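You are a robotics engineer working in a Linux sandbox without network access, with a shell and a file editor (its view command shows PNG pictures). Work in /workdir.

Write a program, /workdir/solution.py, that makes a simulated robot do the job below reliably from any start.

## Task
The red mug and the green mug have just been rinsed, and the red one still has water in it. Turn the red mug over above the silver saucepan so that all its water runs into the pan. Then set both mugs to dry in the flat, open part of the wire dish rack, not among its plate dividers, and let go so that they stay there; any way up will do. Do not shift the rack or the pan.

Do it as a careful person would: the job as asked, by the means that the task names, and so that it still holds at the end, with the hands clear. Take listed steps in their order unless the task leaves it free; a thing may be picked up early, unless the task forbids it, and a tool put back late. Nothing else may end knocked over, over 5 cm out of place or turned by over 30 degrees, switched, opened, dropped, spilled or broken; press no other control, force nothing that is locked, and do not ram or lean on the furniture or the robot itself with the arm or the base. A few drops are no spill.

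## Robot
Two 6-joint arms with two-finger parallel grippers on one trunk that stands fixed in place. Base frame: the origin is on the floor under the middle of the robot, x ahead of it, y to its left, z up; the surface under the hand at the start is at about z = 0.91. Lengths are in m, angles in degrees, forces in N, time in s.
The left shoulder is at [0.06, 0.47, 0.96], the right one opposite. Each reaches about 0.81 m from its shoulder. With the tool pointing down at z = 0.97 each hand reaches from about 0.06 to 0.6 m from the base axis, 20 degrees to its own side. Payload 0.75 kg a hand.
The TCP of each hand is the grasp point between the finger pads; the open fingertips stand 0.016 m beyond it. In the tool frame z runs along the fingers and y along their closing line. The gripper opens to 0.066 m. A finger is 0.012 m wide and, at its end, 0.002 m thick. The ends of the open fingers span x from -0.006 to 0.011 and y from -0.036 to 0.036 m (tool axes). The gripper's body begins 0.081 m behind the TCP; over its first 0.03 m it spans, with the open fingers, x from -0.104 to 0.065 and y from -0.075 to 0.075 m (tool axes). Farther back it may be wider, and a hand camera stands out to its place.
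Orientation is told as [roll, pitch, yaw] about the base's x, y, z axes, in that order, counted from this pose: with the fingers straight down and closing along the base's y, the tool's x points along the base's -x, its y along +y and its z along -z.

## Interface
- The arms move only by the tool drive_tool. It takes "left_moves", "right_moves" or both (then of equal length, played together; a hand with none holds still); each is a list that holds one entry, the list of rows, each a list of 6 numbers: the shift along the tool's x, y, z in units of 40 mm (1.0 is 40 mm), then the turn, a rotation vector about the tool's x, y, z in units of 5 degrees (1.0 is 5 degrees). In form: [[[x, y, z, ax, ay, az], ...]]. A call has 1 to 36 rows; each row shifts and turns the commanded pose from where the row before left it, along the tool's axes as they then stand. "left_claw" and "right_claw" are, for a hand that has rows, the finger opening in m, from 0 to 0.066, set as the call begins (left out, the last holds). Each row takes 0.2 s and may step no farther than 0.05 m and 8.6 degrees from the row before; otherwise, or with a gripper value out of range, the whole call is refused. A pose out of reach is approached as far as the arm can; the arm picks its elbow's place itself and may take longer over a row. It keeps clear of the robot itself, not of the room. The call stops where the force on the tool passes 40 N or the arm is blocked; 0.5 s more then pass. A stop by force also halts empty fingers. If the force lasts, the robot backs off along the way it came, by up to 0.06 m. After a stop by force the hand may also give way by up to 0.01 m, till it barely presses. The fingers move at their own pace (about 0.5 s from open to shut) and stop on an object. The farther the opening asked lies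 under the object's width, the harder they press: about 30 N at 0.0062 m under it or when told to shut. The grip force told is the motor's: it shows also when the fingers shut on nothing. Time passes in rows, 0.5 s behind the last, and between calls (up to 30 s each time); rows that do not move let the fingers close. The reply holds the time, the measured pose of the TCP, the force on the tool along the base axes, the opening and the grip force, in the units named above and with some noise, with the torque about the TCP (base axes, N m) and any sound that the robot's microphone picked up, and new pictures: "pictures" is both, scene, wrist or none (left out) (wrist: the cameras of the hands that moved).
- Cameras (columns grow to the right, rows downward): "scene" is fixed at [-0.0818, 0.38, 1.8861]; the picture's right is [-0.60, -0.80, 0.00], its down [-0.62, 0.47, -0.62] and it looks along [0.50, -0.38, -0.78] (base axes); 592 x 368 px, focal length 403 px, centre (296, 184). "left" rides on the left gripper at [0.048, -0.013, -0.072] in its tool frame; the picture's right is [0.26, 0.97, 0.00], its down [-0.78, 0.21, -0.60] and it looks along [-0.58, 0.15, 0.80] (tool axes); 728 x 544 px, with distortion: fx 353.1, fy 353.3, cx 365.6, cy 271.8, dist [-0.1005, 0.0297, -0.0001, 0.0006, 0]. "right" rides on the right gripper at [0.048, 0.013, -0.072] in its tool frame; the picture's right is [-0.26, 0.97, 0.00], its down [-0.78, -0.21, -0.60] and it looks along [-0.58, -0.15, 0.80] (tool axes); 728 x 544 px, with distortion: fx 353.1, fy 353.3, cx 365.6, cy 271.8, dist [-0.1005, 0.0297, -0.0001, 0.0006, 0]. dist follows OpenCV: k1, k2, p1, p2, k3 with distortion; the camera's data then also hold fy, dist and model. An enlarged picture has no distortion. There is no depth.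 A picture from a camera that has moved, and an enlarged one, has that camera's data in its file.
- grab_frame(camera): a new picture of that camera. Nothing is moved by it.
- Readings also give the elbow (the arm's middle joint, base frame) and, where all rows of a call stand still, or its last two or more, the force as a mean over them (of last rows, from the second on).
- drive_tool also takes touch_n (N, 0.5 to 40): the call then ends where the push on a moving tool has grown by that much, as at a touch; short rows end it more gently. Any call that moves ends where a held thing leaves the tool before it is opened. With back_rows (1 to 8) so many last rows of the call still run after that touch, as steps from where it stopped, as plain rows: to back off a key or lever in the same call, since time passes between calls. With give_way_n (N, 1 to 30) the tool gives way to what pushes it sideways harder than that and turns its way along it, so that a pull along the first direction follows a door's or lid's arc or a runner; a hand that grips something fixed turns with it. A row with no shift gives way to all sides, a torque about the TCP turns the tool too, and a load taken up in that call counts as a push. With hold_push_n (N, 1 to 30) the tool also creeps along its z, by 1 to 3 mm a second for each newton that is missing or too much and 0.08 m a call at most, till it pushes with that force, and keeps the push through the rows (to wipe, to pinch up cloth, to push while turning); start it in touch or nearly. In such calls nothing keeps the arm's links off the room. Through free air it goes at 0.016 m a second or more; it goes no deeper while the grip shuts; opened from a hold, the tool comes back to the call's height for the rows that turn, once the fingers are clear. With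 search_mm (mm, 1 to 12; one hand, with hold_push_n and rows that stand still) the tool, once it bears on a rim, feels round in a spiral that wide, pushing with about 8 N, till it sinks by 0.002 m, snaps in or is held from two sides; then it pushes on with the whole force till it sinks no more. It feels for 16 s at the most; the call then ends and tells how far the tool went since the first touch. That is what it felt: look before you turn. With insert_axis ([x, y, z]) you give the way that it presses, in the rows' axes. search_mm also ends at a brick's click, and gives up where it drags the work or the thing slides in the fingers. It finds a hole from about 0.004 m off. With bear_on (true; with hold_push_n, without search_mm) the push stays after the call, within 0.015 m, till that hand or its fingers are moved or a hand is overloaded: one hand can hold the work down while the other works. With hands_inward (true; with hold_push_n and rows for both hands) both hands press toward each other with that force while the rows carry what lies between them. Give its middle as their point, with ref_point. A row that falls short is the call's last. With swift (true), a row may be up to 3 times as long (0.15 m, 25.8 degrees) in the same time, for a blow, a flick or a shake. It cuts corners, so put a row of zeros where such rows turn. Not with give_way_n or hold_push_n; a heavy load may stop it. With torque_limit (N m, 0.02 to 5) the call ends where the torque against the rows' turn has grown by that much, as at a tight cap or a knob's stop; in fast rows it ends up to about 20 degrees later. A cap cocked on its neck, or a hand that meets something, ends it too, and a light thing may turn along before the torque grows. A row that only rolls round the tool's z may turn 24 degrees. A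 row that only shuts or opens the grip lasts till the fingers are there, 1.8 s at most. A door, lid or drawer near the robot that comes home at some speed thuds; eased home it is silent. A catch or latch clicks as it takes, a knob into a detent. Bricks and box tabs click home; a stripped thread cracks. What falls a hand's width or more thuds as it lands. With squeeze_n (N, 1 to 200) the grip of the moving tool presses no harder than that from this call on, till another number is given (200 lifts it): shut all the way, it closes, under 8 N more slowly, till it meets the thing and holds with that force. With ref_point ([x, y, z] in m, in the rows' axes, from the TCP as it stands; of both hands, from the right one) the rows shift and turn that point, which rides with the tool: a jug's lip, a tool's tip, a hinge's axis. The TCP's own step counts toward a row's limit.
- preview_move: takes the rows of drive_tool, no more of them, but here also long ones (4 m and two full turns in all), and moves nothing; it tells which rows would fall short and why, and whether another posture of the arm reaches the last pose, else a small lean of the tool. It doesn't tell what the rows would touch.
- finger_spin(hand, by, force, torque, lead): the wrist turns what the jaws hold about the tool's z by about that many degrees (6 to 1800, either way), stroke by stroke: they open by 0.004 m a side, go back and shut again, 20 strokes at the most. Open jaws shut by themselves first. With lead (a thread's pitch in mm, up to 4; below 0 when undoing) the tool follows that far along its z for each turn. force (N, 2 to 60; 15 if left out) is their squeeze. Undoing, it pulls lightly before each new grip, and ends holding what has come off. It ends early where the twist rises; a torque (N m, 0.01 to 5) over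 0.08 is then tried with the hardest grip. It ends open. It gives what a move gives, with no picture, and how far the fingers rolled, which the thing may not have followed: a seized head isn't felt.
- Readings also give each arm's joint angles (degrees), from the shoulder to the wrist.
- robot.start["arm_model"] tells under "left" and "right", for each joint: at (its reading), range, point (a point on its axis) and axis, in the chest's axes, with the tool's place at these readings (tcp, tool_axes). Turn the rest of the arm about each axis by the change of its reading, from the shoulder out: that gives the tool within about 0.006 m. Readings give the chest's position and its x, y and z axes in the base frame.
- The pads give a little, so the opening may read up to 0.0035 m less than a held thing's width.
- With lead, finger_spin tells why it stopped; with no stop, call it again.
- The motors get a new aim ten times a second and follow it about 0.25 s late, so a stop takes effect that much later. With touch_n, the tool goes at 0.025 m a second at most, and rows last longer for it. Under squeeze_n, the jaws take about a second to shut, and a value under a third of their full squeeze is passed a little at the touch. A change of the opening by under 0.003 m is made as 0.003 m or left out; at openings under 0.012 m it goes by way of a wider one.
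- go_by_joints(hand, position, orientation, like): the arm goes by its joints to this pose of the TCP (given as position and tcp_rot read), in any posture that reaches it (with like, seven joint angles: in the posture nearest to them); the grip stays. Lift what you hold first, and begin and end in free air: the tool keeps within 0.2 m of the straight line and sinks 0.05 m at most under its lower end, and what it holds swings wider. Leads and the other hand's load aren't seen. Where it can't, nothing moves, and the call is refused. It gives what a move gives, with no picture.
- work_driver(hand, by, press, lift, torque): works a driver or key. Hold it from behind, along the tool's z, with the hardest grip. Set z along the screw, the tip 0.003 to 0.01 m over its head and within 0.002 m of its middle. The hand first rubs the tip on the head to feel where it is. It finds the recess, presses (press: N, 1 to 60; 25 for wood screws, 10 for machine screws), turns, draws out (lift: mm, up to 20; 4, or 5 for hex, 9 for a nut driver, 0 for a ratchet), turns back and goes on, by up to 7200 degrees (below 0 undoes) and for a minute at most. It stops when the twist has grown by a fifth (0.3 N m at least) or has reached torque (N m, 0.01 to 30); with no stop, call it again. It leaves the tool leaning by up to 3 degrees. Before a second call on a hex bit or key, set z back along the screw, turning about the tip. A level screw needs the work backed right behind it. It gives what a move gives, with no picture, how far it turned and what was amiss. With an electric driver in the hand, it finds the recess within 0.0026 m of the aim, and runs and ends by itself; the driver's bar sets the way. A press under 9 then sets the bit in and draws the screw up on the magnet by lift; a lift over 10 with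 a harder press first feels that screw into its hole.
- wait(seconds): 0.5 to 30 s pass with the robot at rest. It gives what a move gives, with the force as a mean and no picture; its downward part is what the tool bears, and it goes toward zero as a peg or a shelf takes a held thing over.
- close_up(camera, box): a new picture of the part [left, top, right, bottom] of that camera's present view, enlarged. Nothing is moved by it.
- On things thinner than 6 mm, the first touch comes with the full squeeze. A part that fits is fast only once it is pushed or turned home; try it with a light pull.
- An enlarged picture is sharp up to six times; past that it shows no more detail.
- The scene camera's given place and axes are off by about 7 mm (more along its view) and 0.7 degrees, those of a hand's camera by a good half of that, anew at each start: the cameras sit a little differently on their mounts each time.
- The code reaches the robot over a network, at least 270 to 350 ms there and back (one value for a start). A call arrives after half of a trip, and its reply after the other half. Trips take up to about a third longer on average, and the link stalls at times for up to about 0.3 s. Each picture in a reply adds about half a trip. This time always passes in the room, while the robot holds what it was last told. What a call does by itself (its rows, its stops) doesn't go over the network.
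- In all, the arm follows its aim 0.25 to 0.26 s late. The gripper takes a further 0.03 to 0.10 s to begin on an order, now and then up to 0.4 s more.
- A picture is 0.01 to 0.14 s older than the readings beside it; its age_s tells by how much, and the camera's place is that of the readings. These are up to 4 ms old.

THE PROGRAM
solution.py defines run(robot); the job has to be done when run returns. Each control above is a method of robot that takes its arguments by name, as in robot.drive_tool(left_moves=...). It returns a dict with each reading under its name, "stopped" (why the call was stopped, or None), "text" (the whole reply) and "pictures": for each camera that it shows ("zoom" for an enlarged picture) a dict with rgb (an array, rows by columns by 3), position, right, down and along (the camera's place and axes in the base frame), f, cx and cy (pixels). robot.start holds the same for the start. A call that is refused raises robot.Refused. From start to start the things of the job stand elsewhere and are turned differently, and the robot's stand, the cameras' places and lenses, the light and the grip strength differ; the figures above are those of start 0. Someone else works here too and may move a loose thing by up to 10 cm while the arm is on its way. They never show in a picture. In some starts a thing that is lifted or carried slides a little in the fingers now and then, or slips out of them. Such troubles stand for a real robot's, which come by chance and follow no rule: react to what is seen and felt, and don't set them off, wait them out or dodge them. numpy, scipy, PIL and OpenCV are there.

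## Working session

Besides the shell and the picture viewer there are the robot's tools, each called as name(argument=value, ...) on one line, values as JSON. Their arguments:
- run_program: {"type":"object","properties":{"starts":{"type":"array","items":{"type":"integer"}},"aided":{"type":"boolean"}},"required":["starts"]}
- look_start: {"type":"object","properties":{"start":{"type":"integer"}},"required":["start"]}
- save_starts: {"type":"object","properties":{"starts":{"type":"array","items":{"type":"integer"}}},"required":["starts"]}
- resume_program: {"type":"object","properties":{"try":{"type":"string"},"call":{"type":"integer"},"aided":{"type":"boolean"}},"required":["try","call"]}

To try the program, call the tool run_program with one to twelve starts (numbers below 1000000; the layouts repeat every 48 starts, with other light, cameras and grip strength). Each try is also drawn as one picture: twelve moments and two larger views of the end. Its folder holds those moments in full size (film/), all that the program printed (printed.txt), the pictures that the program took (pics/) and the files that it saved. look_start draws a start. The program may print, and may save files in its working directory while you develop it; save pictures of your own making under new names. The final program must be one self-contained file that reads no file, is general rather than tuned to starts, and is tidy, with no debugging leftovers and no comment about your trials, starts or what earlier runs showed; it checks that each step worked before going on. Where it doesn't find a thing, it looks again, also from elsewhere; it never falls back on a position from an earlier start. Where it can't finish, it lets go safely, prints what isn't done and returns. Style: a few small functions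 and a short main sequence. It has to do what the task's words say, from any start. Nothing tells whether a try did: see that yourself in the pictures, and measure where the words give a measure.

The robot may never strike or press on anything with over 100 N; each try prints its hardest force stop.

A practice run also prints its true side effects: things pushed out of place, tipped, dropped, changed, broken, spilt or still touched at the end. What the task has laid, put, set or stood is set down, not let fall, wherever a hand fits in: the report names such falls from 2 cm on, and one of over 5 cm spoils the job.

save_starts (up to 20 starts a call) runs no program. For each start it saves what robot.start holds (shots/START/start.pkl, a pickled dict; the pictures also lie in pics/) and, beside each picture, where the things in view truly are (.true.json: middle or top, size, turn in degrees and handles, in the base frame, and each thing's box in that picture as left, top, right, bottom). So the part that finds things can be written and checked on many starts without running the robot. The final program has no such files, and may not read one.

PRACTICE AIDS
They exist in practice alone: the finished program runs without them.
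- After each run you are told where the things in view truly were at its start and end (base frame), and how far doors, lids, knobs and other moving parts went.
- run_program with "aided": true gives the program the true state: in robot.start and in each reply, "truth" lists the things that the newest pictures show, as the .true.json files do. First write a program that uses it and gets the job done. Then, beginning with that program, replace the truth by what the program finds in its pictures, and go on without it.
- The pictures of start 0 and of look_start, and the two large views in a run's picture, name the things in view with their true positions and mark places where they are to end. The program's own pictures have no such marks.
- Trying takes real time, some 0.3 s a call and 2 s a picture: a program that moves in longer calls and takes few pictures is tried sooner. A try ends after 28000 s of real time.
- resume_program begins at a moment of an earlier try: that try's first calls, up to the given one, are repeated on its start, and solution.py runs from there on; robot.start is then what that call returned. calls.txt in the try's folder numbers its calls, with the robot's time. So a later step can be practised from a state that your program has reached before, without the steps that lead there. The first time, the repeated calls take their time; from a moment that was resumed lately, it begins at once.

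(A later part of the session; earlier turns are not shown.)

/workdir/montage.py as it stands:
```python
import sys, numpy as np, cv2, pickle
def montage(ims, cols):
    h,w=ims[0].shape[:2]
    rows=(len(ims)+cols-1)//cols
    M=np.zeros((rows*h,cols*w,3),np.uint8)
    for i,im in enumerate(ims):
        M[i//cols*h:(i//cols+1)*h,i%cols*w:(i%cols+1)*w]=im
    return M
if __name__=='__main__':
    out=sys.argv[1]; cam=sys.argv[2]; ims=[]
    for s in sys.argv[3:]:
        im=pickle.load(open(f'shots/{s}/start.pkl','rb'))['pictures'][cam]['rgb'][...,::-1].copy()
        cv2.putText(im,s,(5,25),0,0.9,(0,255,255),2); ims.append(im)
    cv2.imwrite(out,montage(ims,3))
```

```bash
cd /workdir; python3 - <<'E'
import json,pickle,numpy as np
for s in range(60):
    t=[]
    for c in ('scene','left','right'):
        t+=json.load(open(f'/workdir/shots/{s}/pics/000_{c}.true.json'))['things']
    seen=set();u=[]
    for o in t:
        k=(o['name'],tuple(o.get('centre',o.get('top',[0]))))
        if k not in seen: seen.add(k);u.append(o)
    mugs=[o for o in u if o['name']=='mug' and o['centre'][1]>-0.4]
    pan=[o for o in u if o['name']=='saucepan']
    rack=[o for o in u if o['name']=='dish rack' and 'top' in o]
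    st=pickle.load(open(f'shots/{s}/start.pkl','rb'))
    p=st['pictures']['scene']
    f=lambda o:'(%.2f,%5.2f,%4d)'%(*o.get('centre',o.get('top'))[:2],o['yaw'])
    print(s,' '.join(f(m) for m in mugs),'pan',*[f(o) for o in pan],'rack',*[f(o) for o in rack],'cam',np.round(p['position'],2),int(p['f']),st['left_position'][2], set(tuple(m['size']) for m in mugs)-{(0.116,0.078,0.095)} or '',mugs[0]['foot_top_z'][0])
E
python3 -c "import numpy,scipy,cv2,PIL;print(numpy.__version__,scipy.__version__,cv2.__version__)"; python3 -c "import matplotlib"; python3 -c "import torch"; python3 -c "import mujoco"; which gcc g++
```

```text
0 (0.36, 0.13, 138) (0.32, 0.29,-169) pan (0.41,-0.15,-179) rack (0.54, 0.20, -90) cam [-0.08  0.38  1.89] 402 1.1586  0.91
1 (0.34,-0.03,-171) (0.37, 0.15, 128) pan (0.51,-0.26,-178) rack (0.56, 0.08, -91) cam [0.64 0.73 1.69] 395 1.1578  0.91
2 (0.42, 0.01, 171) (0.41, 0.17,-134) pan (0.73,-0.23,  16) rack (0.64, 0.15, -90) cam [ 0.47 -0.64  1.92] 498 1.1576  0.91
3 (0.32,-0.02,  17) (0.35, 0.27,-173) pan (0.46,-0.27,-178) rack (0.53, 0.06, -84) cam [0.6  0.65 1.77] 381 1.1582  0.91
4 (0.37, 0.02,  33) (0.40, 0.31, 101) pan (0.69,-0.17,   1) rack (0.73, 0.27,  87) cam [0.04 0.45 1.93] 387 1.158  0.91
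5 (0.32,-0.04,  44) (0.37, 0.12,-173) pan (0.66,-0.14,   8) rack (0.54, 0.20, -90) cam [0.45 0.71 1.79] 351 1.1581  0.91
6 (0.41,-0.10,  17) (0.44, 0.25, 153) pan (0.68,-0.29, -14) rack (0.62, 0.13, -87) cam [0.96 0.68 1.76] 434 1.1579  0.91
7 (0.37,-0.02,-113) (0.45, 0.15,  83) pan (0.61,-0.21,  -4) rack (0.59, 0.15, -90) cam [ 0.24 -0.51  1.93] 505 1.1583  0.91
8 (0.37, 0.05,-104) (0.39, 0.27, 121) pan (0.74,-0.18,  -5) rack (0.74, 0.20,  95) cam [0.81 0.55 1.91] 354 1.1582  0.91
9 (0.38, 0.00,-166) (0.41, 0.32,  79) pan (0.55,-0.22,  -2) rack (0.59, 0.20, -90) cam [0.52 0.55 1.91] 332 1.158  0.91
10 (0.53, 0.03,  12) (0.56, 0.18,   4) pan (0.76,-0.17,  -9) rack (0.74, 0.20, -90) cam [ 0.95 -0.66  1.86] 375 1.1581  0.91
11 (0.36,-0.10,-118) (0.37, 0.07,-151) pan (0.76,-0.24,   6) rack (0.56, 0.10, -83) cam [ 0.61 -0.86  1.66] 498 1.1576  0.91
12 (0.36,-0.20,-177) (0.40, 0.17,  -1) pan (0.65,-0.30,   0) rack (0.59, 0.05, -90) cam [ 0.48 -0.78  1.77] 491 1.1579  0.91
13 (0.34, 0.02,  88) (0.39, 0.21, -93) pan (0.69,-0.26,  13) rack (0.71, 0.12,  94) cam [0.94 0.67 1.77] 397 1.1583  0.91
14 (0.38,-0.04, -36) (0.35, 0.20, -17) pan (0.46,-0.24, 173) rack (0.76, 0.19,  85) cam [ 0.87 -0.71  1.63] 488 1.1579  0.91
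15 (0.34,-0.14, -91) (0.28, 0.26,  99) pan (0.58,-0.31,   7) rack (0.68, 0.15,  98) cam [0.97 0.61 1.74] 378 1.1582  0.91
16 (0.39,-0.08, -22) (0.42, 0.21,-155) pan (0.65,-0.25,   0) rack (0.59, 0.10, -91) cam [0.39 0.62 1.88] 382 1.1582  0.91
17 (0.35,-0.14,-136) (0.42, 0.24,  64) pan (0.64,-0.22,   2) rack (0.59, 0.15, -90) cam [0.8  0.68 1.73] 467 1.1579  0.91
18 (0.40, 0.04, -46) (0.34, 0.28, -60) pan (0.68,-0.17,  -7) rack (0.74, 0.23,  89) cam [-0.33  0.69  1.95] 505 1.1578  0.91
19 (0.35,-0.01,-102) (0.36, 0.25,  43) pan (0.61,-0.30,   6) rack cam [-0.1   0.5   1.84] 386 1.1587  0.91
20 (0.34, 0.01,   4) (0.29, 0.27, -60) pan (0.48,-0.21,-176) rack (0.68, 0.18,  82) cam [ 0.14 -0.77  2.16] 505 1.1581  0.91
21 (0.40,-0.02, 136) (0.40, 0.13,-166) pan (0.57,-0.25,-172) rack (0.59, 0.15, -90) cam [0.02 0.48 1.85] 407 1.1575  0.91
22 (0.39,-0.00, -60) (0.43, 0.26,-117) pan (0.66,-0.27,  -6) rack (0.65, 0.20, -89) cam [0.47 0.62 1.92] 338 1.158  0.91
23 (0.33, 0.01,-175) (0.30, 0.26,  30) pan (0.60,-0.15,   0) rack (0.54, 0.27, -91) cam [0.45 0.6  1.93] 334 1.1583  0.91
24 (0.37,-0.01,  81) (0.35, 0.19,-154) pan (0.62,-0.23,  15) rack (0.54, 0.15, -90) cam [0.95 0.5  1.83] 464 1.1582  0.91
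25 (0.34, 0.00,-151) (0.35, 0.25, 110) pan (0.43,-0.18, 175) rack (0.59, 0.20, -94) cam [0.56 0.71 1.73] 334 1.1577  0.91
26 (0.40,-0.11,-172) (0.38, 0.24, -61) pan (0.71,-0.24,   1) rack (0.59, 0.15, -90) cam [ 0.22 -0.57  1.89] 499 1.1584  0.91
27 (0.32, 0.03,  16) (0.38, 0.18, -69) pan (0.64,-0.19,  -1) rack (0.55, 0.18, -92) cam [0.35 0.76 2.2 ] 491 1.1576  0.91
28 (0.46,-0.12, -63) (0.38, 0.17,  80) pan (0.70,-0.25,   0) rack (0.65, 0.11, -93) cam [ 0.59 -0.74  1.79] 494 1.1584  0.91
29 (0.40,-0.13, -24) (0.41, 0.20, 118) pan (0.74,-0.27, -22) rack (0.64, 0.10, -90) cam [ 0.88 -0.79  1.75] 354 1.1578  0.91
30 (0.28,-0.10,  98) (0.33, 0.22, -57) pan (0.68,-0.27,  -3) rack (0.54, 0.15, -90) cam [0.89 0.89 2.1 ] 505 1.1581  0.91
31 (0.30, 0.12,-122) (0.37, 0.29,-134) pan (0.45,-0.16, 163) rack (0.54, 0.20, -90) cam [ 0.07 -0.69  1.7 ] 438 1.1584  0.91
32 (0.33, 0.04,  65) (0.39, 0.30,  77) pan (0.41,-0.23, 174) rack (0.54, 0.15, -90) cam [ 0.45 -0.64  1.82] 406 1.1577  0.91
33 (0.30,-0.04, -12) (0.29, 0.29, 179) pan (0.60,-0.15,   0) rack (0.54, 0.20, -90) cam [-0.05  0.37  1.88] 355 1.1579  0.91
34 (0.29,-0.09, 126) (0.38, 0.19,-106) pan (0.60,-0.20,  13) rack (0.54, 0.15, -90) cam [ 0.33 -0.65  1.87] 505 1.1583  0.91
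35 (0.42,-0.06,  95) (0.40, 0.23, -29) pan (0.69,-0.25,  13) rack (0.74, 0.15,  92) cam [0.87 0.73 1.72] 372 1.1582  0.91
36 (0.37, 0.04, -96) (0.36, 0.22,  82) pan (0.47,-0.18, 159) rack (0.68, 0.22,  92) cam [0.01 0.6  1.77] 358 1.1581  0.91
37 (0.34,-0.09, 161) (0.36, 0.23, 157) pan (0.56,-0.29, 168) rack (0.54, 0.10, -93) cam [0.48 0.74 1.82] 393 1.1574  0.91
38 (0.48, 0.02,-110) (0.47, 0.24,-112) pan (0.56,-0.25,-175) rack (0.69, 0.15, -90) cam [ 0.25 -0.5   1.94] 493 1.158  0.91
39 (0.37,-0.16, -83) (0.34, 0.02, 103) pan (0.65,-0.25,   0) rack (0.59, 0.10, -90) cam [ 0.66 -0.55  1.93] 392 1.1578  0.91
40 (0.33,-0.08, -47) (0.31, 0.13,-143) pan (0.51,-0.30, -11) rack (0.55, 0.06, -87) cam [ 0.14 -0.71  1.81] 505 1.1582  0.91
41 (0.34, 0.07,  19) (0.32, 0.22,  96) pan (0.65,-0.20,  10) rack (0.69, 0.21,  88) cam [-0.08  0.38  1.87] 379 1.1579  0.91
42 (0.33, 0.06,-139) (0.29, 0.19, 177) pan (0.58,-0.16,   3) rack (0.54, 0.20, -90) cam [ 0.08 -0.59  1.8 ] 400 1.158  0.91
43 (0.34, 0.09, -12) (0.36, 0.25, -48) pan (0.68,-0.18,   6) rack (0.75, 0.18,  97) cam [0.6  0.68 1.81] 339 1.1577  0.91
44 (0.35,-0.10, 134) (0.38, 0.18, -72) pan (0.66,-0.21,   7) rack (0.75, 0.17,  88) cam [ 0.89 -0.67  1.7 ] 384 1.158  0.91
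45 (0.38, 0.04, 171) (0.39, 0.20,  37) pan (0.62,-0.29, 179) rack (0.59, 0.05, -90) cam [0.86 0.59 1.82] 505 1.1583  0.91
46 (0.42,-0.08,-158) (0.38, 0.27,  91) pan (0.63,-0.26, 177) rack cam [-0.17  0.67  2.08] 456 1.1583  0.91
47 (0.37,-0.15, -37) (0.34, 0.27,  14) pan (0.68,-0.21,  -4) rack (0.60, 0.22, -93) cam [0.3  0.6  1.91] 341 1.1583  0.91
48 (0.36, 0.13, 138) (0.32, 0.29,-169) pan (0.41,-0.15,-179) rack (0.54, 0.20, -90) cam [0.32 0.59 1.87] 349 1.1585  0.91
49 (0.34,-0.03,-171) (0.37, 0.15, 128) pan (0.51,-0.26,-178) rack (0.56, 0.08, -91) cam [ 0.45 -0.68  1.79] 416 1.1582  0.91
50 (0.42, 0.01, 171) (0.41, 0.17,-134) pan (0.73,-0.23,  16) rack (0.64, 0.15, -90) cam [ 0.16 -0.46  1.96] 505 1.1577  0.91
51 (0.32,-0.02,  17) (0.35, 0.27,-173) pan (0.46,-0.27,-178) rack (0.53, 0.06, -84) cam [0.7  0.66 1.7 ] 411 1.158  0.91
52 (0.37, 0.02,  33) (0.40, 0.31, 101) pan (0.69,-0.17,   1) rack (0.73, 0.27,  87) cam [ 0.71 -0.8   1.72] 504 1.1581  0.91
53 (0.32,-0.04,  44) (0.37, 0.12,-173) pan (0.66,-0.14,   8) rack (0.54, 0.20, -90) cam [ 0.88 -0.62  1.74] 398 1.1579  0.91
54 (0.41,-0.10,  17) (0.44, 0.25, 153) pan (0.68,-0.29, -14) rack (0.62, 0.13, -87) cam [ 0.61 -0.8   1.77] 436 1.1578  0.91
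55 (0.37,-0.02,-113) (0.45, 0.15,  83) pan (0.61,-0.21,  -4) rack (0.59, 0.15, -90) cam [0.77 0.69 1.72] 379 1.1583  0.91
56 (0.37, 0.05,-104) (0.39, 0.27, 121) pan (0.74,-0.18,  -5) rack (0.74, 0.20,  95) cam [-0.08  0.45  1.78] 386 1.1583  0.91
57 (0.38, 0.00,-166) (0.41, 0.32,  79) pan (0.55,-0.22,  -2) rack (0.59, 0.20, -90) cam [ 0.53 -0.7   1.78] 430 1.1582  0.91
58 (0.53, 0.03,  12) (0.56, 0.18,   4) pan (0.76,-0.17,  -9) rack (0.74, 0.20, -90) cam [ 0.86 -0.75  1.8 ] 407 1.1582  0.91
59 (0.36,-0.10,-118) (0.37, 0.07,-151) pan (0.76,-0.24,   6) rack (0.56, 0.10, -83) cam [ 0.77 -0.76  1.77] 391 1.1574  0.91
2.3.5 1.16.1 4.12.0Traceback (most recent call last):
  File "<string>", line 1, in <module>
    import matplotlib
ModuleNotFoundError: No module named 'matplotlib'
Traceback (most recent call last):
  File "<string>", line 1, in <module>
    import torch
ModuleNotFoundError: No module named 'torch'
which: no gcc in (/usr/local/sbin:/usr/local/bin:/usr/sbin:/usr/bin:/sbin:/bin)
which: no g++ in (/usr/local/sbin:/usr/local/bin:/usr/sbin:/usr/bin:/sbin:/bin)
```

```bash
cd /workdir; mkdir -p dev; cat > dev/base.py <<'E'
import numpy as np, cv2, pickle, os, time
from scipy.spatial.transform import Rotation as Rot
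R0=np.diag([-1.,1,-1])
def rx(a): return Rot.from_rotvec([np.radians(a),0,0]).as_matrix()
def ry(a): return Rot.from_rotvec([0,np.radians(a),0]).as_matrix()
def rz(a): return Rot.from_rotvec([0,0,np.radians(a)]).as_matrix()
def pose(r,h):
    return np.array(r[h+'_position']), Rot.from_euler('xyz',r[h+'_tcp_rot'],degrees=True).as_matrix()@R0
def rows_to(p0,R0_,p1,R1,step=0.03,turn=6):
    rv=Rot.from_matrix(R0_.T@R1).as_rotvec()
    n=int(max(1,np.ceil(np.linalg.norm(p1-p0)/step),np.ceil(np.degrees(np.linalg.norm(rv))/turn)))
    rows=[];R=R0_
    for i in range(n):
        rows.append([*(R.T@(p1-p0)/n/0.04),*(np.degrees(rv)/n/5)])
        R=R@Rot.from_rotvec(rv/n).as_matrix()
    return [[float(x) for x in r] for r in rows]
def project(pic,P):
    P=np.asarray(P,float)-pic['position']
    z=P@pic['along']; x=P@pic['right']/z; y=P@pic['down']/z
    if 'dist' in pic:
        k1,k2,p1,p2,k3=pic['dist']; r2=x*x+y*y; g=1+k1*r2+k2*r2*r2+k3*r2**3
        x,y=x*g+2*p1*x*y+p2*(r2+2*x*x),y*g+p1*(r2+2*y*y)+2*p2*x*y
    return np.stack([pic['cx']+pic['f']*x,pic['cy']+pic.get('fy',pic['f'])*y],-1)
E
cat dev/base.py > solution.py; cat >> solution.py <<'E'
def run(robot):
    log=[]
    print(os.getcwd(), os.listdir('.'), os.path.exists('/workdir/dev/base.py'))
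    s=robot.start; sc=s['pictures']['scene']
    def zoom(c,half):
        u=project(sc,c); h=half*sc['f']/np.linalg.norm(np.array(c)-sc['position'])
        t=time.time()
        r=robot.close_up(camera='scene',box=[int(max(0,u[0]-h)),int(max(0,u[1]-h)),int(min(592,u[0]+h)),int(min(368,u[1]+h))]); log.append(r)
        print({k:(v if k!='rgb' else v.shape) for k,v in r['pictures']['zoom'].items()},r.get('t'),list(r))
    zoom([0.62,0.2,0.96],0.3); zoom([0.363,0.128,0.957],0.08); zoom([0.45,-0.15,0.97],0.2); zoom([0.3,-0.47,1.22],0.16)
    p,R=pose(s,'left')
    for tp,tR in [([0.3,0.4,1.2],R0),([0.5,0.27,1.25],rz(-25)@ry(10)@R0),([0.55,0.25,1.15],rz(-25)@ry(-20)@R0),([0.3,0.33,1.1],rz(-30)@ry(-45)@R0),([0.3,0.33,1.1],rz(-30)@ry(-45)@R0),([0.3,0.33,1.1],rz(-30)@ry(0)@R0)]:
        tp=np.array(tp)
        r=robot.drive_tool(left_moves=[rows_to(p,R,tp,tR)],pictures='both'); log.append(r)
        p,R=tp,tR
        q,Q=pose(r,'left')
        print(r['text']); print('ERR',np.round((q-p)*1000,1),np.round(np.degrees(Rot.from_matrix(Q@R.T).as_rotvec()),1))
    print(robot.preview_move(left_moves=[[[0,0,0,0,0,0],[-20,0,0,0,0,0]]]))
    pickle.dump(log,open('log.pkl','wb'))
E
```

```text
(no output)
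```

run_program(starts=[0], aided=true)

```text
start 0: the program ran to its end; ended at 16 s after 11 calls; force stops 0; side effects: none; picture: runs/004_start0/film.png
truly, at the start (base frame, m): mug middle [0.363, 0.128, 0.957], turned 138.0 degrees; saucepan middle [0.415, -0.15, 0.977], turned -179.0 degrees; dish rack top [0.537, 0.2, 0.934], turned -90.0 degrees; mug middle [0.322, 0.291, 0.957], turned -169.0 degrees; mug middle [0.56, -0.51, 0.957], turned -120.0 degrees; tumbler middle [0.55, -0.375, 0.956], turned -90.0 degrees; mug middle [0.38, -0.768, 0.957], turned -90.0 degrees; teapot lid middle [0.6, -0.724, 1.039], turned -90.0 degrees; crockery cupboard drawer middle [0.49, -0.545, 0.785], slid to 0.0 (shut 0.0, open 0.487); teapot middle [0.6, -0.72, 0.969], turned -90.0 degrees; measuring jug middle [0.71, -0.46, 0.982], turned -110.0 degrees
truly, at the end (base frame, m): mug middle [0.363, 0.128, 0.957], turned 138.0 degrees; saucepan middle [0.415, -0.15, 0.977], turned -179.0 degrees; dish rack top [0.537, 0.2, 0.934], turned -90.0 degrees; mug middle [0.322, 0.291, 0.957], turned -169.0 degrees; dishwasher program dial middle [0.283, 0.195, 0.797], turned to 0.0 degrees (shut 0.0, open 240.0); mug middle [0.56, -0.51, 0.957], turned -120.0 degrees; tumbler middle [0.55, -0.375, 0.956], turned -90.0 degrees; mug middle [0.38, -0.768, 0.957], turned -90.0 degrees; teapot lid middle [0.6, -0.724, 1.039], turned -90.0 degrees; crockery cupboard drawer middle [0.49, -0.545, 0.785], slid to 0.0 (shut 0.0, open 0.487); teapot middle [0.6, -0.72, 0.969], turned -90.0 degrees; measuring jug middle [0.71, -0.46, 0.982], turned -110.0 degrees
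truly, parts that move: crockery cupboard drawer slides from 0 (shut) to 487 (open) mm: 0 at the start, 0 to 0 on the way, 0 at the end; dishwasher program dial turns from 0 (shut) to 240 (open) degrees: 0 at the start, 0 to 0 on the way, 0 at the end
0001, 0.96]
chest axes: [[1.0, 0.0, 0.0], [0.0, 1.0, 0.0], [0.0, 0.0, 1.0]]
ERR [-117.5   26.9  -55.8] [-1.4 -7.1 16.7]
{'stopped': None, 'text': 'left hand would fall short: row 2 (row 2: the arm is stretched; short by 0.42 m and 0.0 degrees; no clear posture reaches the last pose from here)', 'left hand would fall short': 'row 2 (row 2: the arm is stretched; short by 0.42 m and 0.0 degrees; no clear posture reaches the last pose from here)', 'truth': [{'name': 'mug', 'centre': [0.363, 0.128, 0.957], 'size': [0.116, 0.078, 0.095], 'yaw': 138.0, 'tilt': 0, 'foot_top_z': [0.91, 1.005], 'handles': [[0.323, 0.164, 0.965]]}, {'name': 'saucepan', 'centre': [0.415, -0.15, 0.977], 'size': [0.345, 0.18, 0.133], 'yaw': -179.0, 'tilt': 0, 'foot_top_z': [0.91, 1.043], 'handles': [[0.305, -0.151, 1.026]]}, {'name': 'dish rack', 'top': [0.537, 0.2, 0.934], 'size': [0.38, 0.134], 'yaw': -90.0}, {'name': 'mug', 'centre': [0.322, 0.291, 0.957], 'size': [0.116, 0.078, 0.095], 'yaw': -169.0, 'tilt': 0, 'foot_top_z': [0.91, 1.005], 'handles': [[0.27, 0.281, 0.965]]}, {'name': 'dishwasher program dial', 'centre': [0.283, 0.195, 0.797], 'handles': [[0.28, 0.195, 0.797]], 'moves': 'turns', 'axis': [1.0, 0.0, 0.0], 'pivot': [0.294, 0.195, 0.797], 'now': 0.0, 'shut_open': [0.0, 240.0]}, {'name': 'mug', 'centre': [0.56, -0.51, 0.957], 'size': [0.116, 0.078, 0.095], 'yaw': -120.0, 'tilt': 0, 'foot_top_z': [0.91, 1.005], 'handles': [[0.533, -0.556, 0.965]]}, {'name': 'tumbler', 'centre': [0.55, -0.375, 0.956], 'size': [0.08, 0.078, 0.092], 'yaw': -90.0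, 'tilt': 0, 'foot_top_z': [0.91, 1.002]}, {'name': 'mug', 'centre': [0.38, -0.768, 0.957], 'size': [0.116, 0.078, 0.095], 'yaw': -90.0, 'tilt': 0, 'foot_top_z': [0.91, 1.005], 'handles': [[0.38, -0.822, 0.965]]}, {'name': 'teapot lid', 'centre': [0.6, -0.724, 1.039], 'size': [0.086, 0.086, 0.04], 'yaw': -90.0, 'tilt': 0, 'foot_top_z': [1.019, 1.059], 'handles': [[0.6, -0.724, 1.055]]}, {'name': 'crockery cupboard drawer', 'centre': [0.49, -0.545, 0.785], 'handles': [[0.254, -0.545, 0.804]], 'moves': 'slides', 'axis': [-1.0, 0.0, 0.0], 'now': 0.0, 'shut_open': [0.0, 0.487]}, {'name': 'teapot', 'centre': [0.6, -0.72, 0.969], 'size': [0.253, 0.14, 0.119], 'yaw': -90.0, 'tilt': 0, 'foot_top_z': [0.91, 1.029], 'handles': [[0.6, -0.841, 0.978]]}, {'name': 'measuring jug', 'centre': [0.71, -0.46, 0.982], 'size': [0.173, 0.12, 0.145], 'yaw': -110.0, 'tilt': 0, 'foot_top_z': [0.91, 1.055], 'handles': [[0.683, -0.536, 0.99]]}], 'pictures': {}}
```

```bash
cd /workdir/runs/004_start0; ls . pics; cat calls.txt | cut -c1-200; grep -v -E "^(right_|chest)" printed.txt | cut -c1-420 | head -80
```

```text
.:
calls.txt
film
film.png
log.pkl
pics
printed.txt
solution.py

pics:
000_left.json
000_left.png
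000_right.json
000_right.png
000_scene.json
000_scene.png
001_zoom.json
001_zoom.png
002_zoom.json
002_zoom.png
003_zoom.json
003_zoom.png
004_zoom.json
004_zoom.png
005_left.json
005_left.png
005_scene.json
005_scene.png
006_left.json
006_left.png
006_scene.json
006_scene.png
007_left.json
007_left.png
007_scene.json
007_scene.png
008_left.json
008_left.png
008_scene.json
008_scene.png
009_left.json
009_left.png
009_scene.json
009_scene.png
010_left.json
010_left.png
010_scene.json
010_scene.png
1 0.2 s close_up
2 0.8 s close_up
3 1.3 s close_up
4 1.8 s close_up
5 3.5 s drive_tool
6 5.5 s drive_tool
7 7.7 s drive_tool
8 10.7 s drive_tool
9 12.2 s drive_tool
10 14.9 s drive_tool
11 15.6 s preview_move
/workdir/runs/004_start0 ['.link', 'solution.py', 'printed.txt', 'pics'] True
{'position': array([-0.0818,  0.38  ,  1.8861]), 'right': array([-0.6045, -0.7966,  0.    ]), 'down': array([-0.6236,  0.4732, -0.6223]), 'along': array([ 0.4957, -0.3761, -0.7828]), 'f': 723.1, 'cx': 474.6, 'cy': 150.8, 'age_s': 0.084, 'rgb': (368, 592, 3)} None ['stopped', 'text', '1.80 times; it has an f, cx and cy of its own', 'truth', 'pictures']
{'position': array([-0.0818,  0.38  ,  1.8861]), 'right': array([-0.6045, -0.7966,  0.    ]), 'down': array([-0.6236,  0.4732, -0.6223]), 'along': array([ 0.4957, -0.3761, -0.7828]), 'f': 2430.0, 'cx': 455.9, 'cy': -235.3, 'age_s': 0.092, 'rgb': (368, 592, 3)} None ['stopped', 'text', '6.03 times; it has an f, cx and cy of its own', 'truth', 'pictures']
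{'position': array([-0.0818,  0.38  ,  1.8861]), 'right': array([-0.6045, -0.7966,  0.    ]), 'down': array([-0.6236,  0.4732, -0.6223]), 'along': array([ 0.4957, -0.3761, -0.7828]), 'f': 1089.9, 'cx': 204.0, 'cy': 197.5, 'age_s': 0.101, 'rgb': (368, 592, 3)} None ['stopped', 'text', '2.71 times; it has an f, cx and cy of its own', 'truth', 'pictures']
{'position': array([-0.0818,  0.38  ,  1.8861]), 'right': array([-0.6045, -0.7966,  0.    ]), 'down': array([-0.6236,  0.4732, -0.6223]), 'along': array([ 0.4957, -0.3761, -0.7828]), 'f': 1323.5, 'cx': -275.7, 'cy': 476.4, 'age_s': 0.099, 'rgb': (368, 592, 3)} None ['stopped', 'text', '3.29 times; it has an f, cx and cy of its own', 'truth', 'pictures']
t: 3.5
left_position: [0.2967, 0.402, 1.2002]
left_tcp_rot: [0.1, -0.1, 0.1]
left_wrist_force: [-8.5, 3.8, -11.2]
left_torque: [-0.12, -0.3, -0.04]
left_gripper_width: 0.0659
left_gripper_force: 0.0
left_joint angles: [16.1, -15.3, 0.0, 78.6, -0.2, 116.7, 16.1]
left_elbow: [0.0391, 0.4759, 1.265]
left joints allow a turn about the tool's z of: [190.0, -150.0]
ERR [-3.3  2.   0.2] [ 0.1 -0.1  0.1]
t: 5.5
left_position: [0.3635, 0.3585, 1.2163]
left_tcp_rot: [0.7, 3.0, -7.9]
left_wrist_force: [-10.9, 4.8, -12.5]
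left_torque: [0.01, -0.17, 0.07]
left_gripper_width: 0.0659
left_gripper_force: 0.0
left_joint angles: [20.2, 4.1, 0.0, 53.5, 0.0, 125.5, 12.2]
left_elbow: [0.1359, 0.4419, 1.2551]
left hand out of reach, approached as far as the arm can: row 4 (row 4: joint 5 at its end (1 is at the shoulder); short by 0.027 m and 3.0 degrees)
left joints allow a turn about the tool's z of: [180.0, -160.0]
ERR [-136.5   88.5  -33.7] [-1.3 -6.9 17. ]
t: 7.7
left_position: [0.4356, 0.3502, 1.1157]
left_tcp_rot: [1.0, -25.0, -8.7]
left_wrist_force: [13.7, -2.8, 6.8]
left_torque: [0.0, 0.22, -0.03]
left_gripper_width: 0.0659
left_gripper_force: 0.1
left_joint angles: [20.8, -8.7, 0.0, 92.7, -6.4, 71.8, 13.0]
left_elbow: [0.073, 0.465, 1.2661]
left joints allow a turn about the tool's z of: [180.0, -160.0]
ERR [-114.4  100.2  -34.3] [-0.6 -5.1 16.7]
t: 10.7
left_position: [0.1852, 0.3569, 1.0445]
left_tcp_rot: [2.0, -51.0, -14.5]
left_wrist_force: [-0.7, -7.7, 4.3]
left_torque: [-0.15, 0.16, -0.23]
left_gripper_width: 0.0659
left_gripper_force: 0.0
left_joint angles: [108.2, -55.8, 0.0, 147.3, -50.8, 93.9, 93.4]
left_elbow: [0.1268, 0.674, 1.1779]
left hand out of reach, approached as far as the arm can: row 9 (row 9: the arm would meet the robot's body; short by 0.007 m and 1.0 degrees)
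left joints allow a turn about the tool's z of: [260.0, -80.0]
ERR [-114.8   26.9  -55.5] [-1.  -6.1 17. ]
t: 12.2
left_position: [0.1848, 0.357, 1.0442]
left_tcp_rot: [2.3, -51.1, -15.0]
left_wrist_force: [2.2, -7.9, 5.0]
left_mean force: [2.36, -7.96, 3.55]
left_torque: [-0.14, 0.21, -0.31]
left_gripper_width: 0.0659
left_gripper_force: 0.0
left_joint angles: [108.8, -55.8, 0.0, 147.4, -50.8, 94.2, 93.6]
left_elbow: [0.1289, 0.6729, 1.178]
left joints allow a turn about the tool's z of: [260.0, -80.0]
ERR [-115.2   27.   -55.8] [-0.9 -6.2 16.7]
t: 14.9
left_position: [0.1825, 0.3569, 1.0442]
left_tcp_rot: [1.3, -7.1, -13.4]
left_wrist_force: [-6.5, 3.9, -8.0]
left_torque: [-0.2, -0.29, -0.01]
left_gripper_width: 0.0659
left_gripper_force: 0.1
left_joint angles: [48.9, -40.8, 0.0, 127.7, -5.1, 88.2, 35.5]
left_elbow: [-0.0389, 0.5839, 1.2261]
left joints allow a turn about the tool's z of: [210.0, -140.0]
ERR [-117.5   26.9  -55.8] [-1.4 -7.1 16.7]
{'stopped': None, 'text': 'left hand would fall short: row 2 (row 2: the arm is stretched; short by 0.42 m and 0.0 degrees; no clear posture reaches the last pose from here)', 'left hand would fall short': 'row 2 (row 2: the arm is stretched; short by 0.42 m and 0.0 degrees; no clear posture reaches the last pose from here)', 'truth': [{'name': 'mug', 'centre': [0.363, 0.128, 0.957], 'size': [0.116, 0.078, 0.095], 'y
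```

```bash
cd /workdir; python3 - <<'E'
import cv2
from montage import montage
d='runs/004_start0/pics/'
cv2.imwrite('v/a.png',montage([cv2.resize(cv2.imread(d+f'00{i}_zoom.png'),None,fx=1.5,fy=1.5,interpolation=cv2.INTER_CUBIC) for i in (1,2,3,4)],2))
cv2.imwrite('v/b.png',montage([cv2.imread(d+f'{i:03d}_left.png') for i in (5,6,7,10)],2))
E
```

```text
(no output)
```

View /workdir/v/a.png

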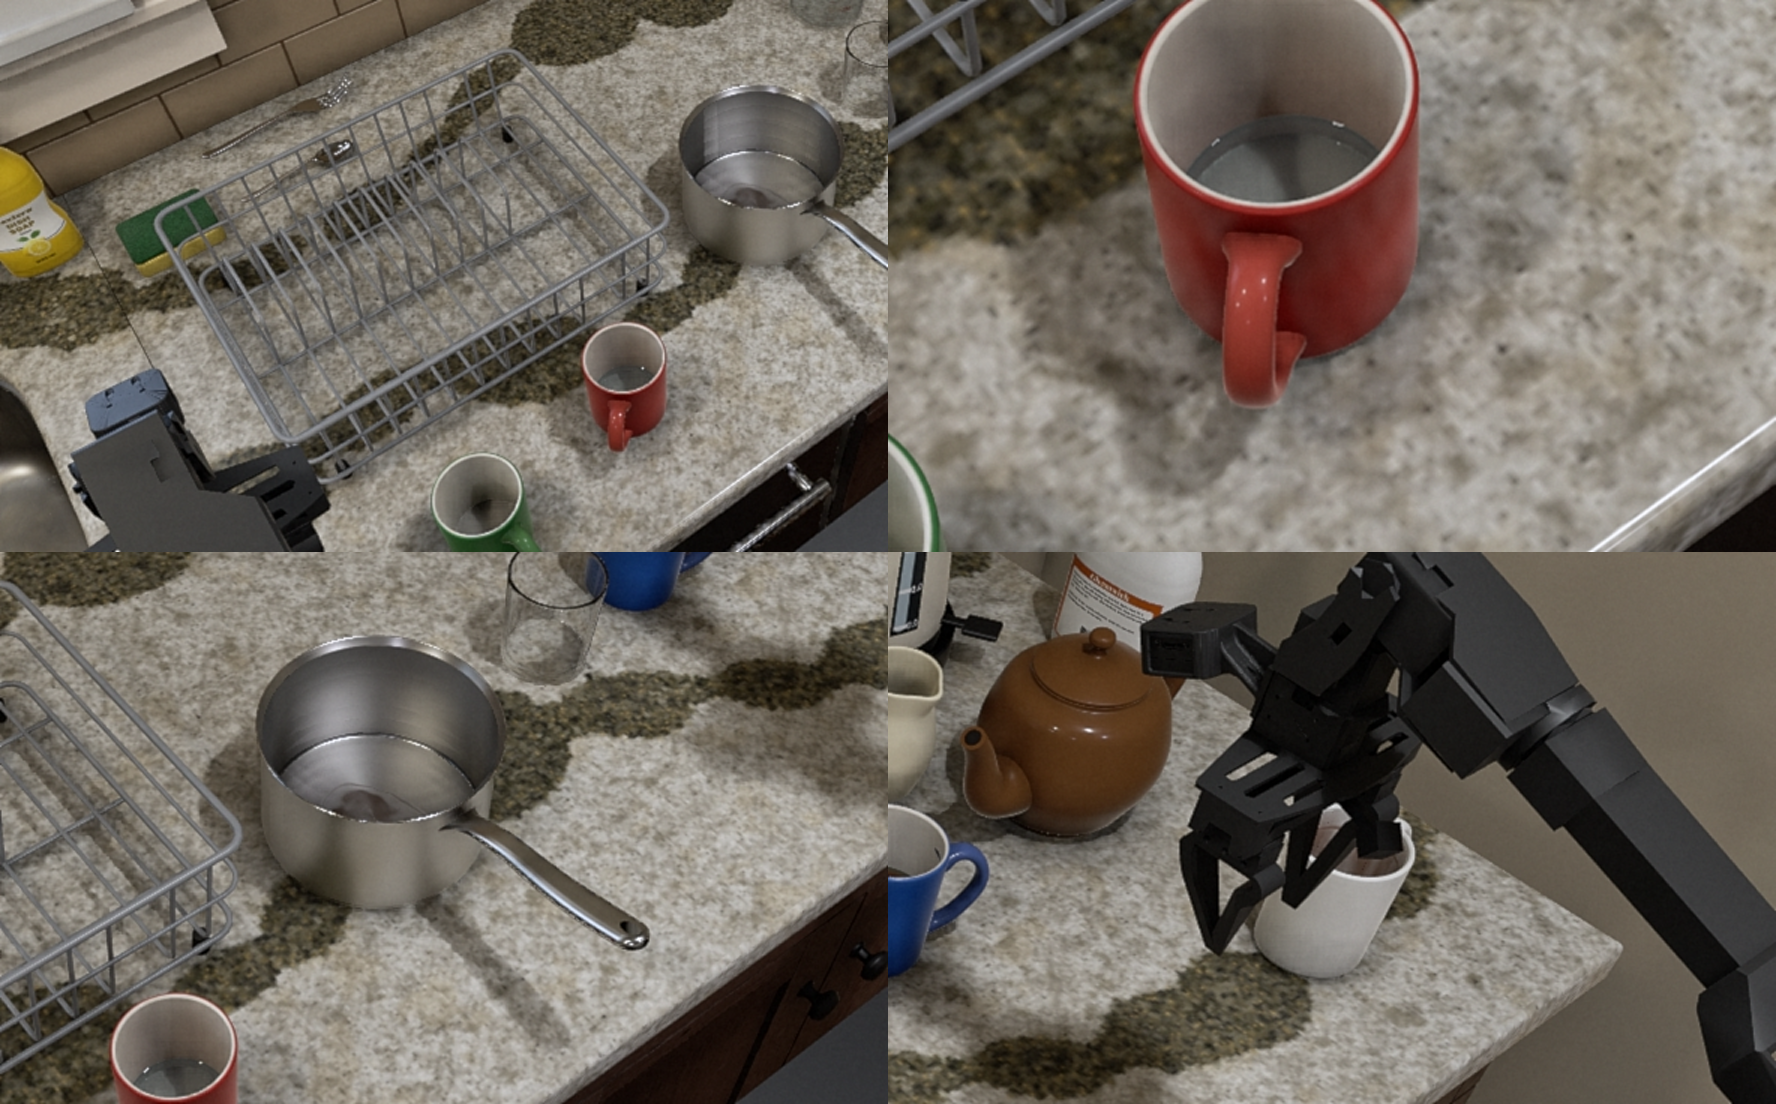

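View /workdir/v/b.png

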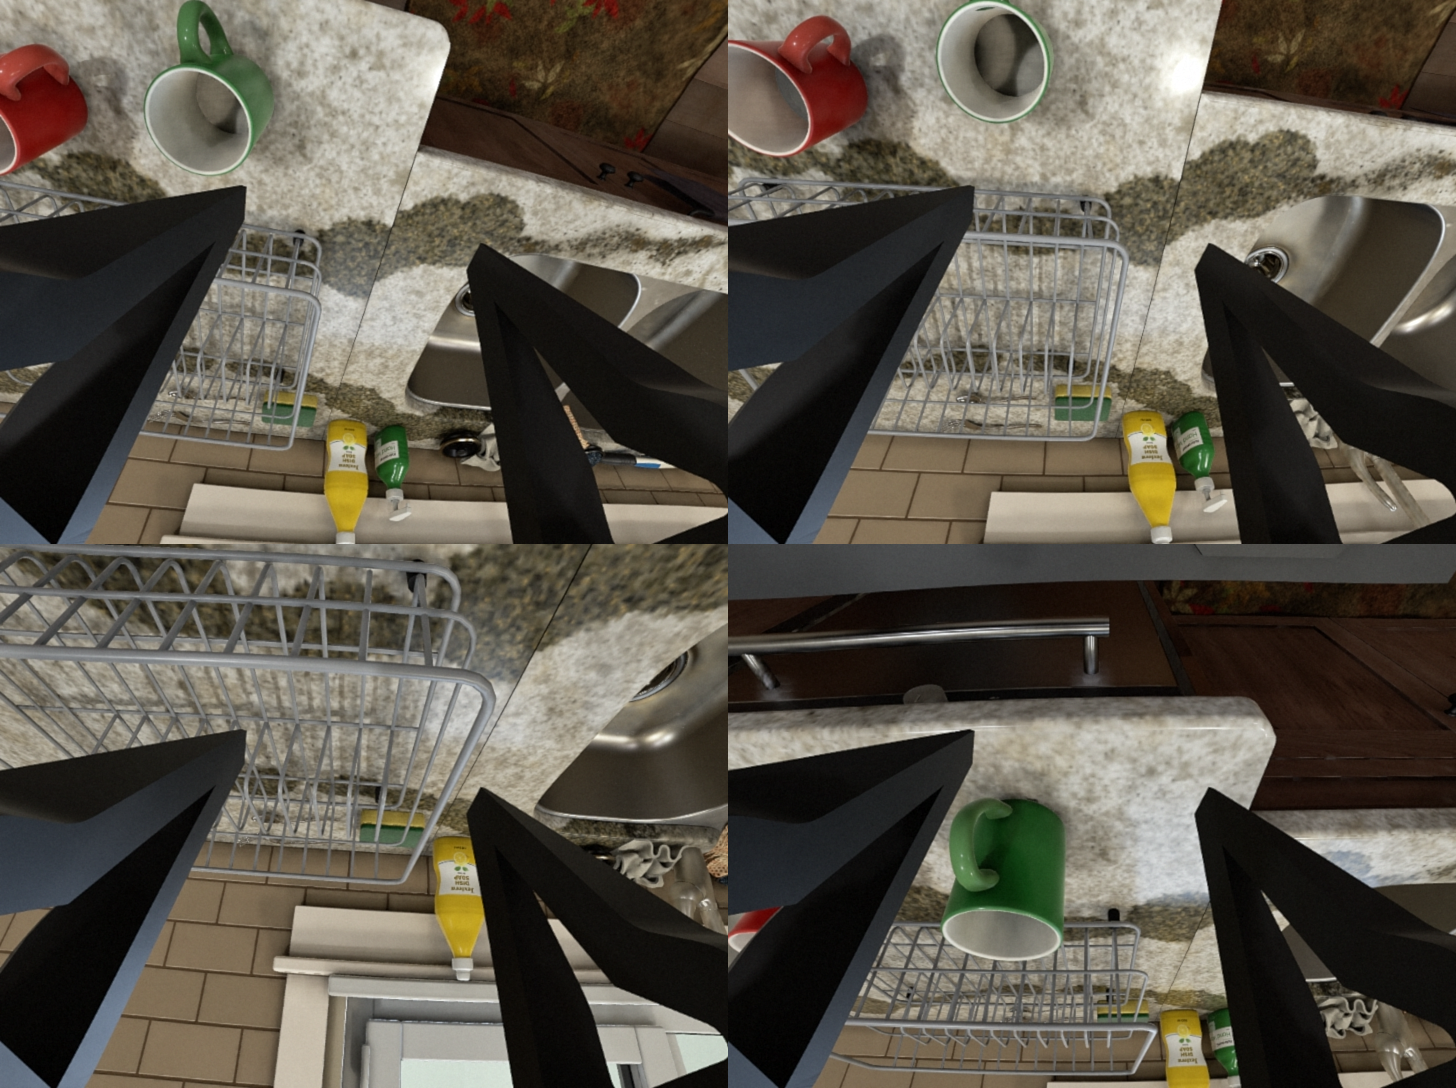

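```bash
cd /workdir; cat > dev/viz.py <<'E'
import sys; sys.path.insert(0,'/workdir/dev'); sys.path.insert(0,'/workdir')
from base import *
from montage import montage
import json
def load(path):
    d=json.load(open(path.replace('.png','.json')))
    d={k:(np.array(v,float) if isinstance(v,list) else v) for k,v in d.items()}
    d['rgb']=cv2.imread(path)[...,::-1].copy(); return d
def canvas(pic,k=1):
    return cv2.resize(pic['rgb'][...,::-1].copy(),None,fx=k,fy=k,interpolation=cv2.INTER_CUBIC)
def line(im,pic,P,col=(0,255,255),k=1):
    P=np.asarray(P,float)
    ok=((P-pic['position'])@pic['along'])>0.01
    u=project(pic,P)*k-0.5
    ok&=(np.abs(u)<5000).all(1)
    for i in range(len(u)-1):
        if ok[i] and ok[i+1]: cv2.line(im,tuple((u[i]*16).astype(int)),tuple((u[i+1]*16).astype(int)),col,1,cv2.LINE_AA,4)
def dots(im,pic,P,col=(0,255,255),k=1,r=1):
    for u in project(pic,P)*k-0.5:
        if (np.abs(u)<5000).all(): cv2.circle(im,tuple((u*16).astype(int)),16*r,col,-1,cv2.LINE_AA,4)
def circ(c,r,n=60):
    a=np.linspace(0,2*np.pi,n); return np.array(c)+np.stack([r*np.cos(a),r*np.sin(a),0*a],1)
def body(o,off):
    a=np.radians(o['yaw']); return np.array(o['centre'][:2])-off*np.array([np.cos(a),np.sin(a)])
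E
python3 - <<'E'
import sys; sys.path.insert(0,'dev')
from viz import *
log=pickle.load(open('runs/004_start0/log.pkl','rb'))
T=json.load(open('shots/0/pics/000_scene.true.json'))['things']
ims=[]
for r,c in [(log[4],'left'),(log[5],'left'),(log[9],'left'),(log[0],'zoom'),(log[1],'zoom'),(log[2],'zoom')]:
    pic=r['pictures'][c]; im=canvas(pic)
    for o in T:
        if o['name']=='mug':
            for off,col in((0.019,(0,255,255)),(0,(255,0,255))):
                b=body(o,off); line(im,pic,circ([*b,1.005],0.039),col); line(im,pic,circ([*b,0.91],0.039),col)
        if o['name']=='saucepan':
            b=body(o,0.0825); line(im,pic,circ([*b,1.01],0.09)); line(im,pic,circ([*b,0.91],0.085))
    line(im,pic,[[0.46,-0.01,1.035],[0.46,0.41,1.035],[0.78,0.41,1.035],[0.78,-0.01,1.035],[0.46,-0.01,1.035]])
    z=np.zeros((544,728,3),np.uint8); z[:im.shape[0],:im.shape[1]]=im; ims.append(z)
cv2.imwrite('v/a.png',montage(ims,3))
E
```

```text
(no output)
```

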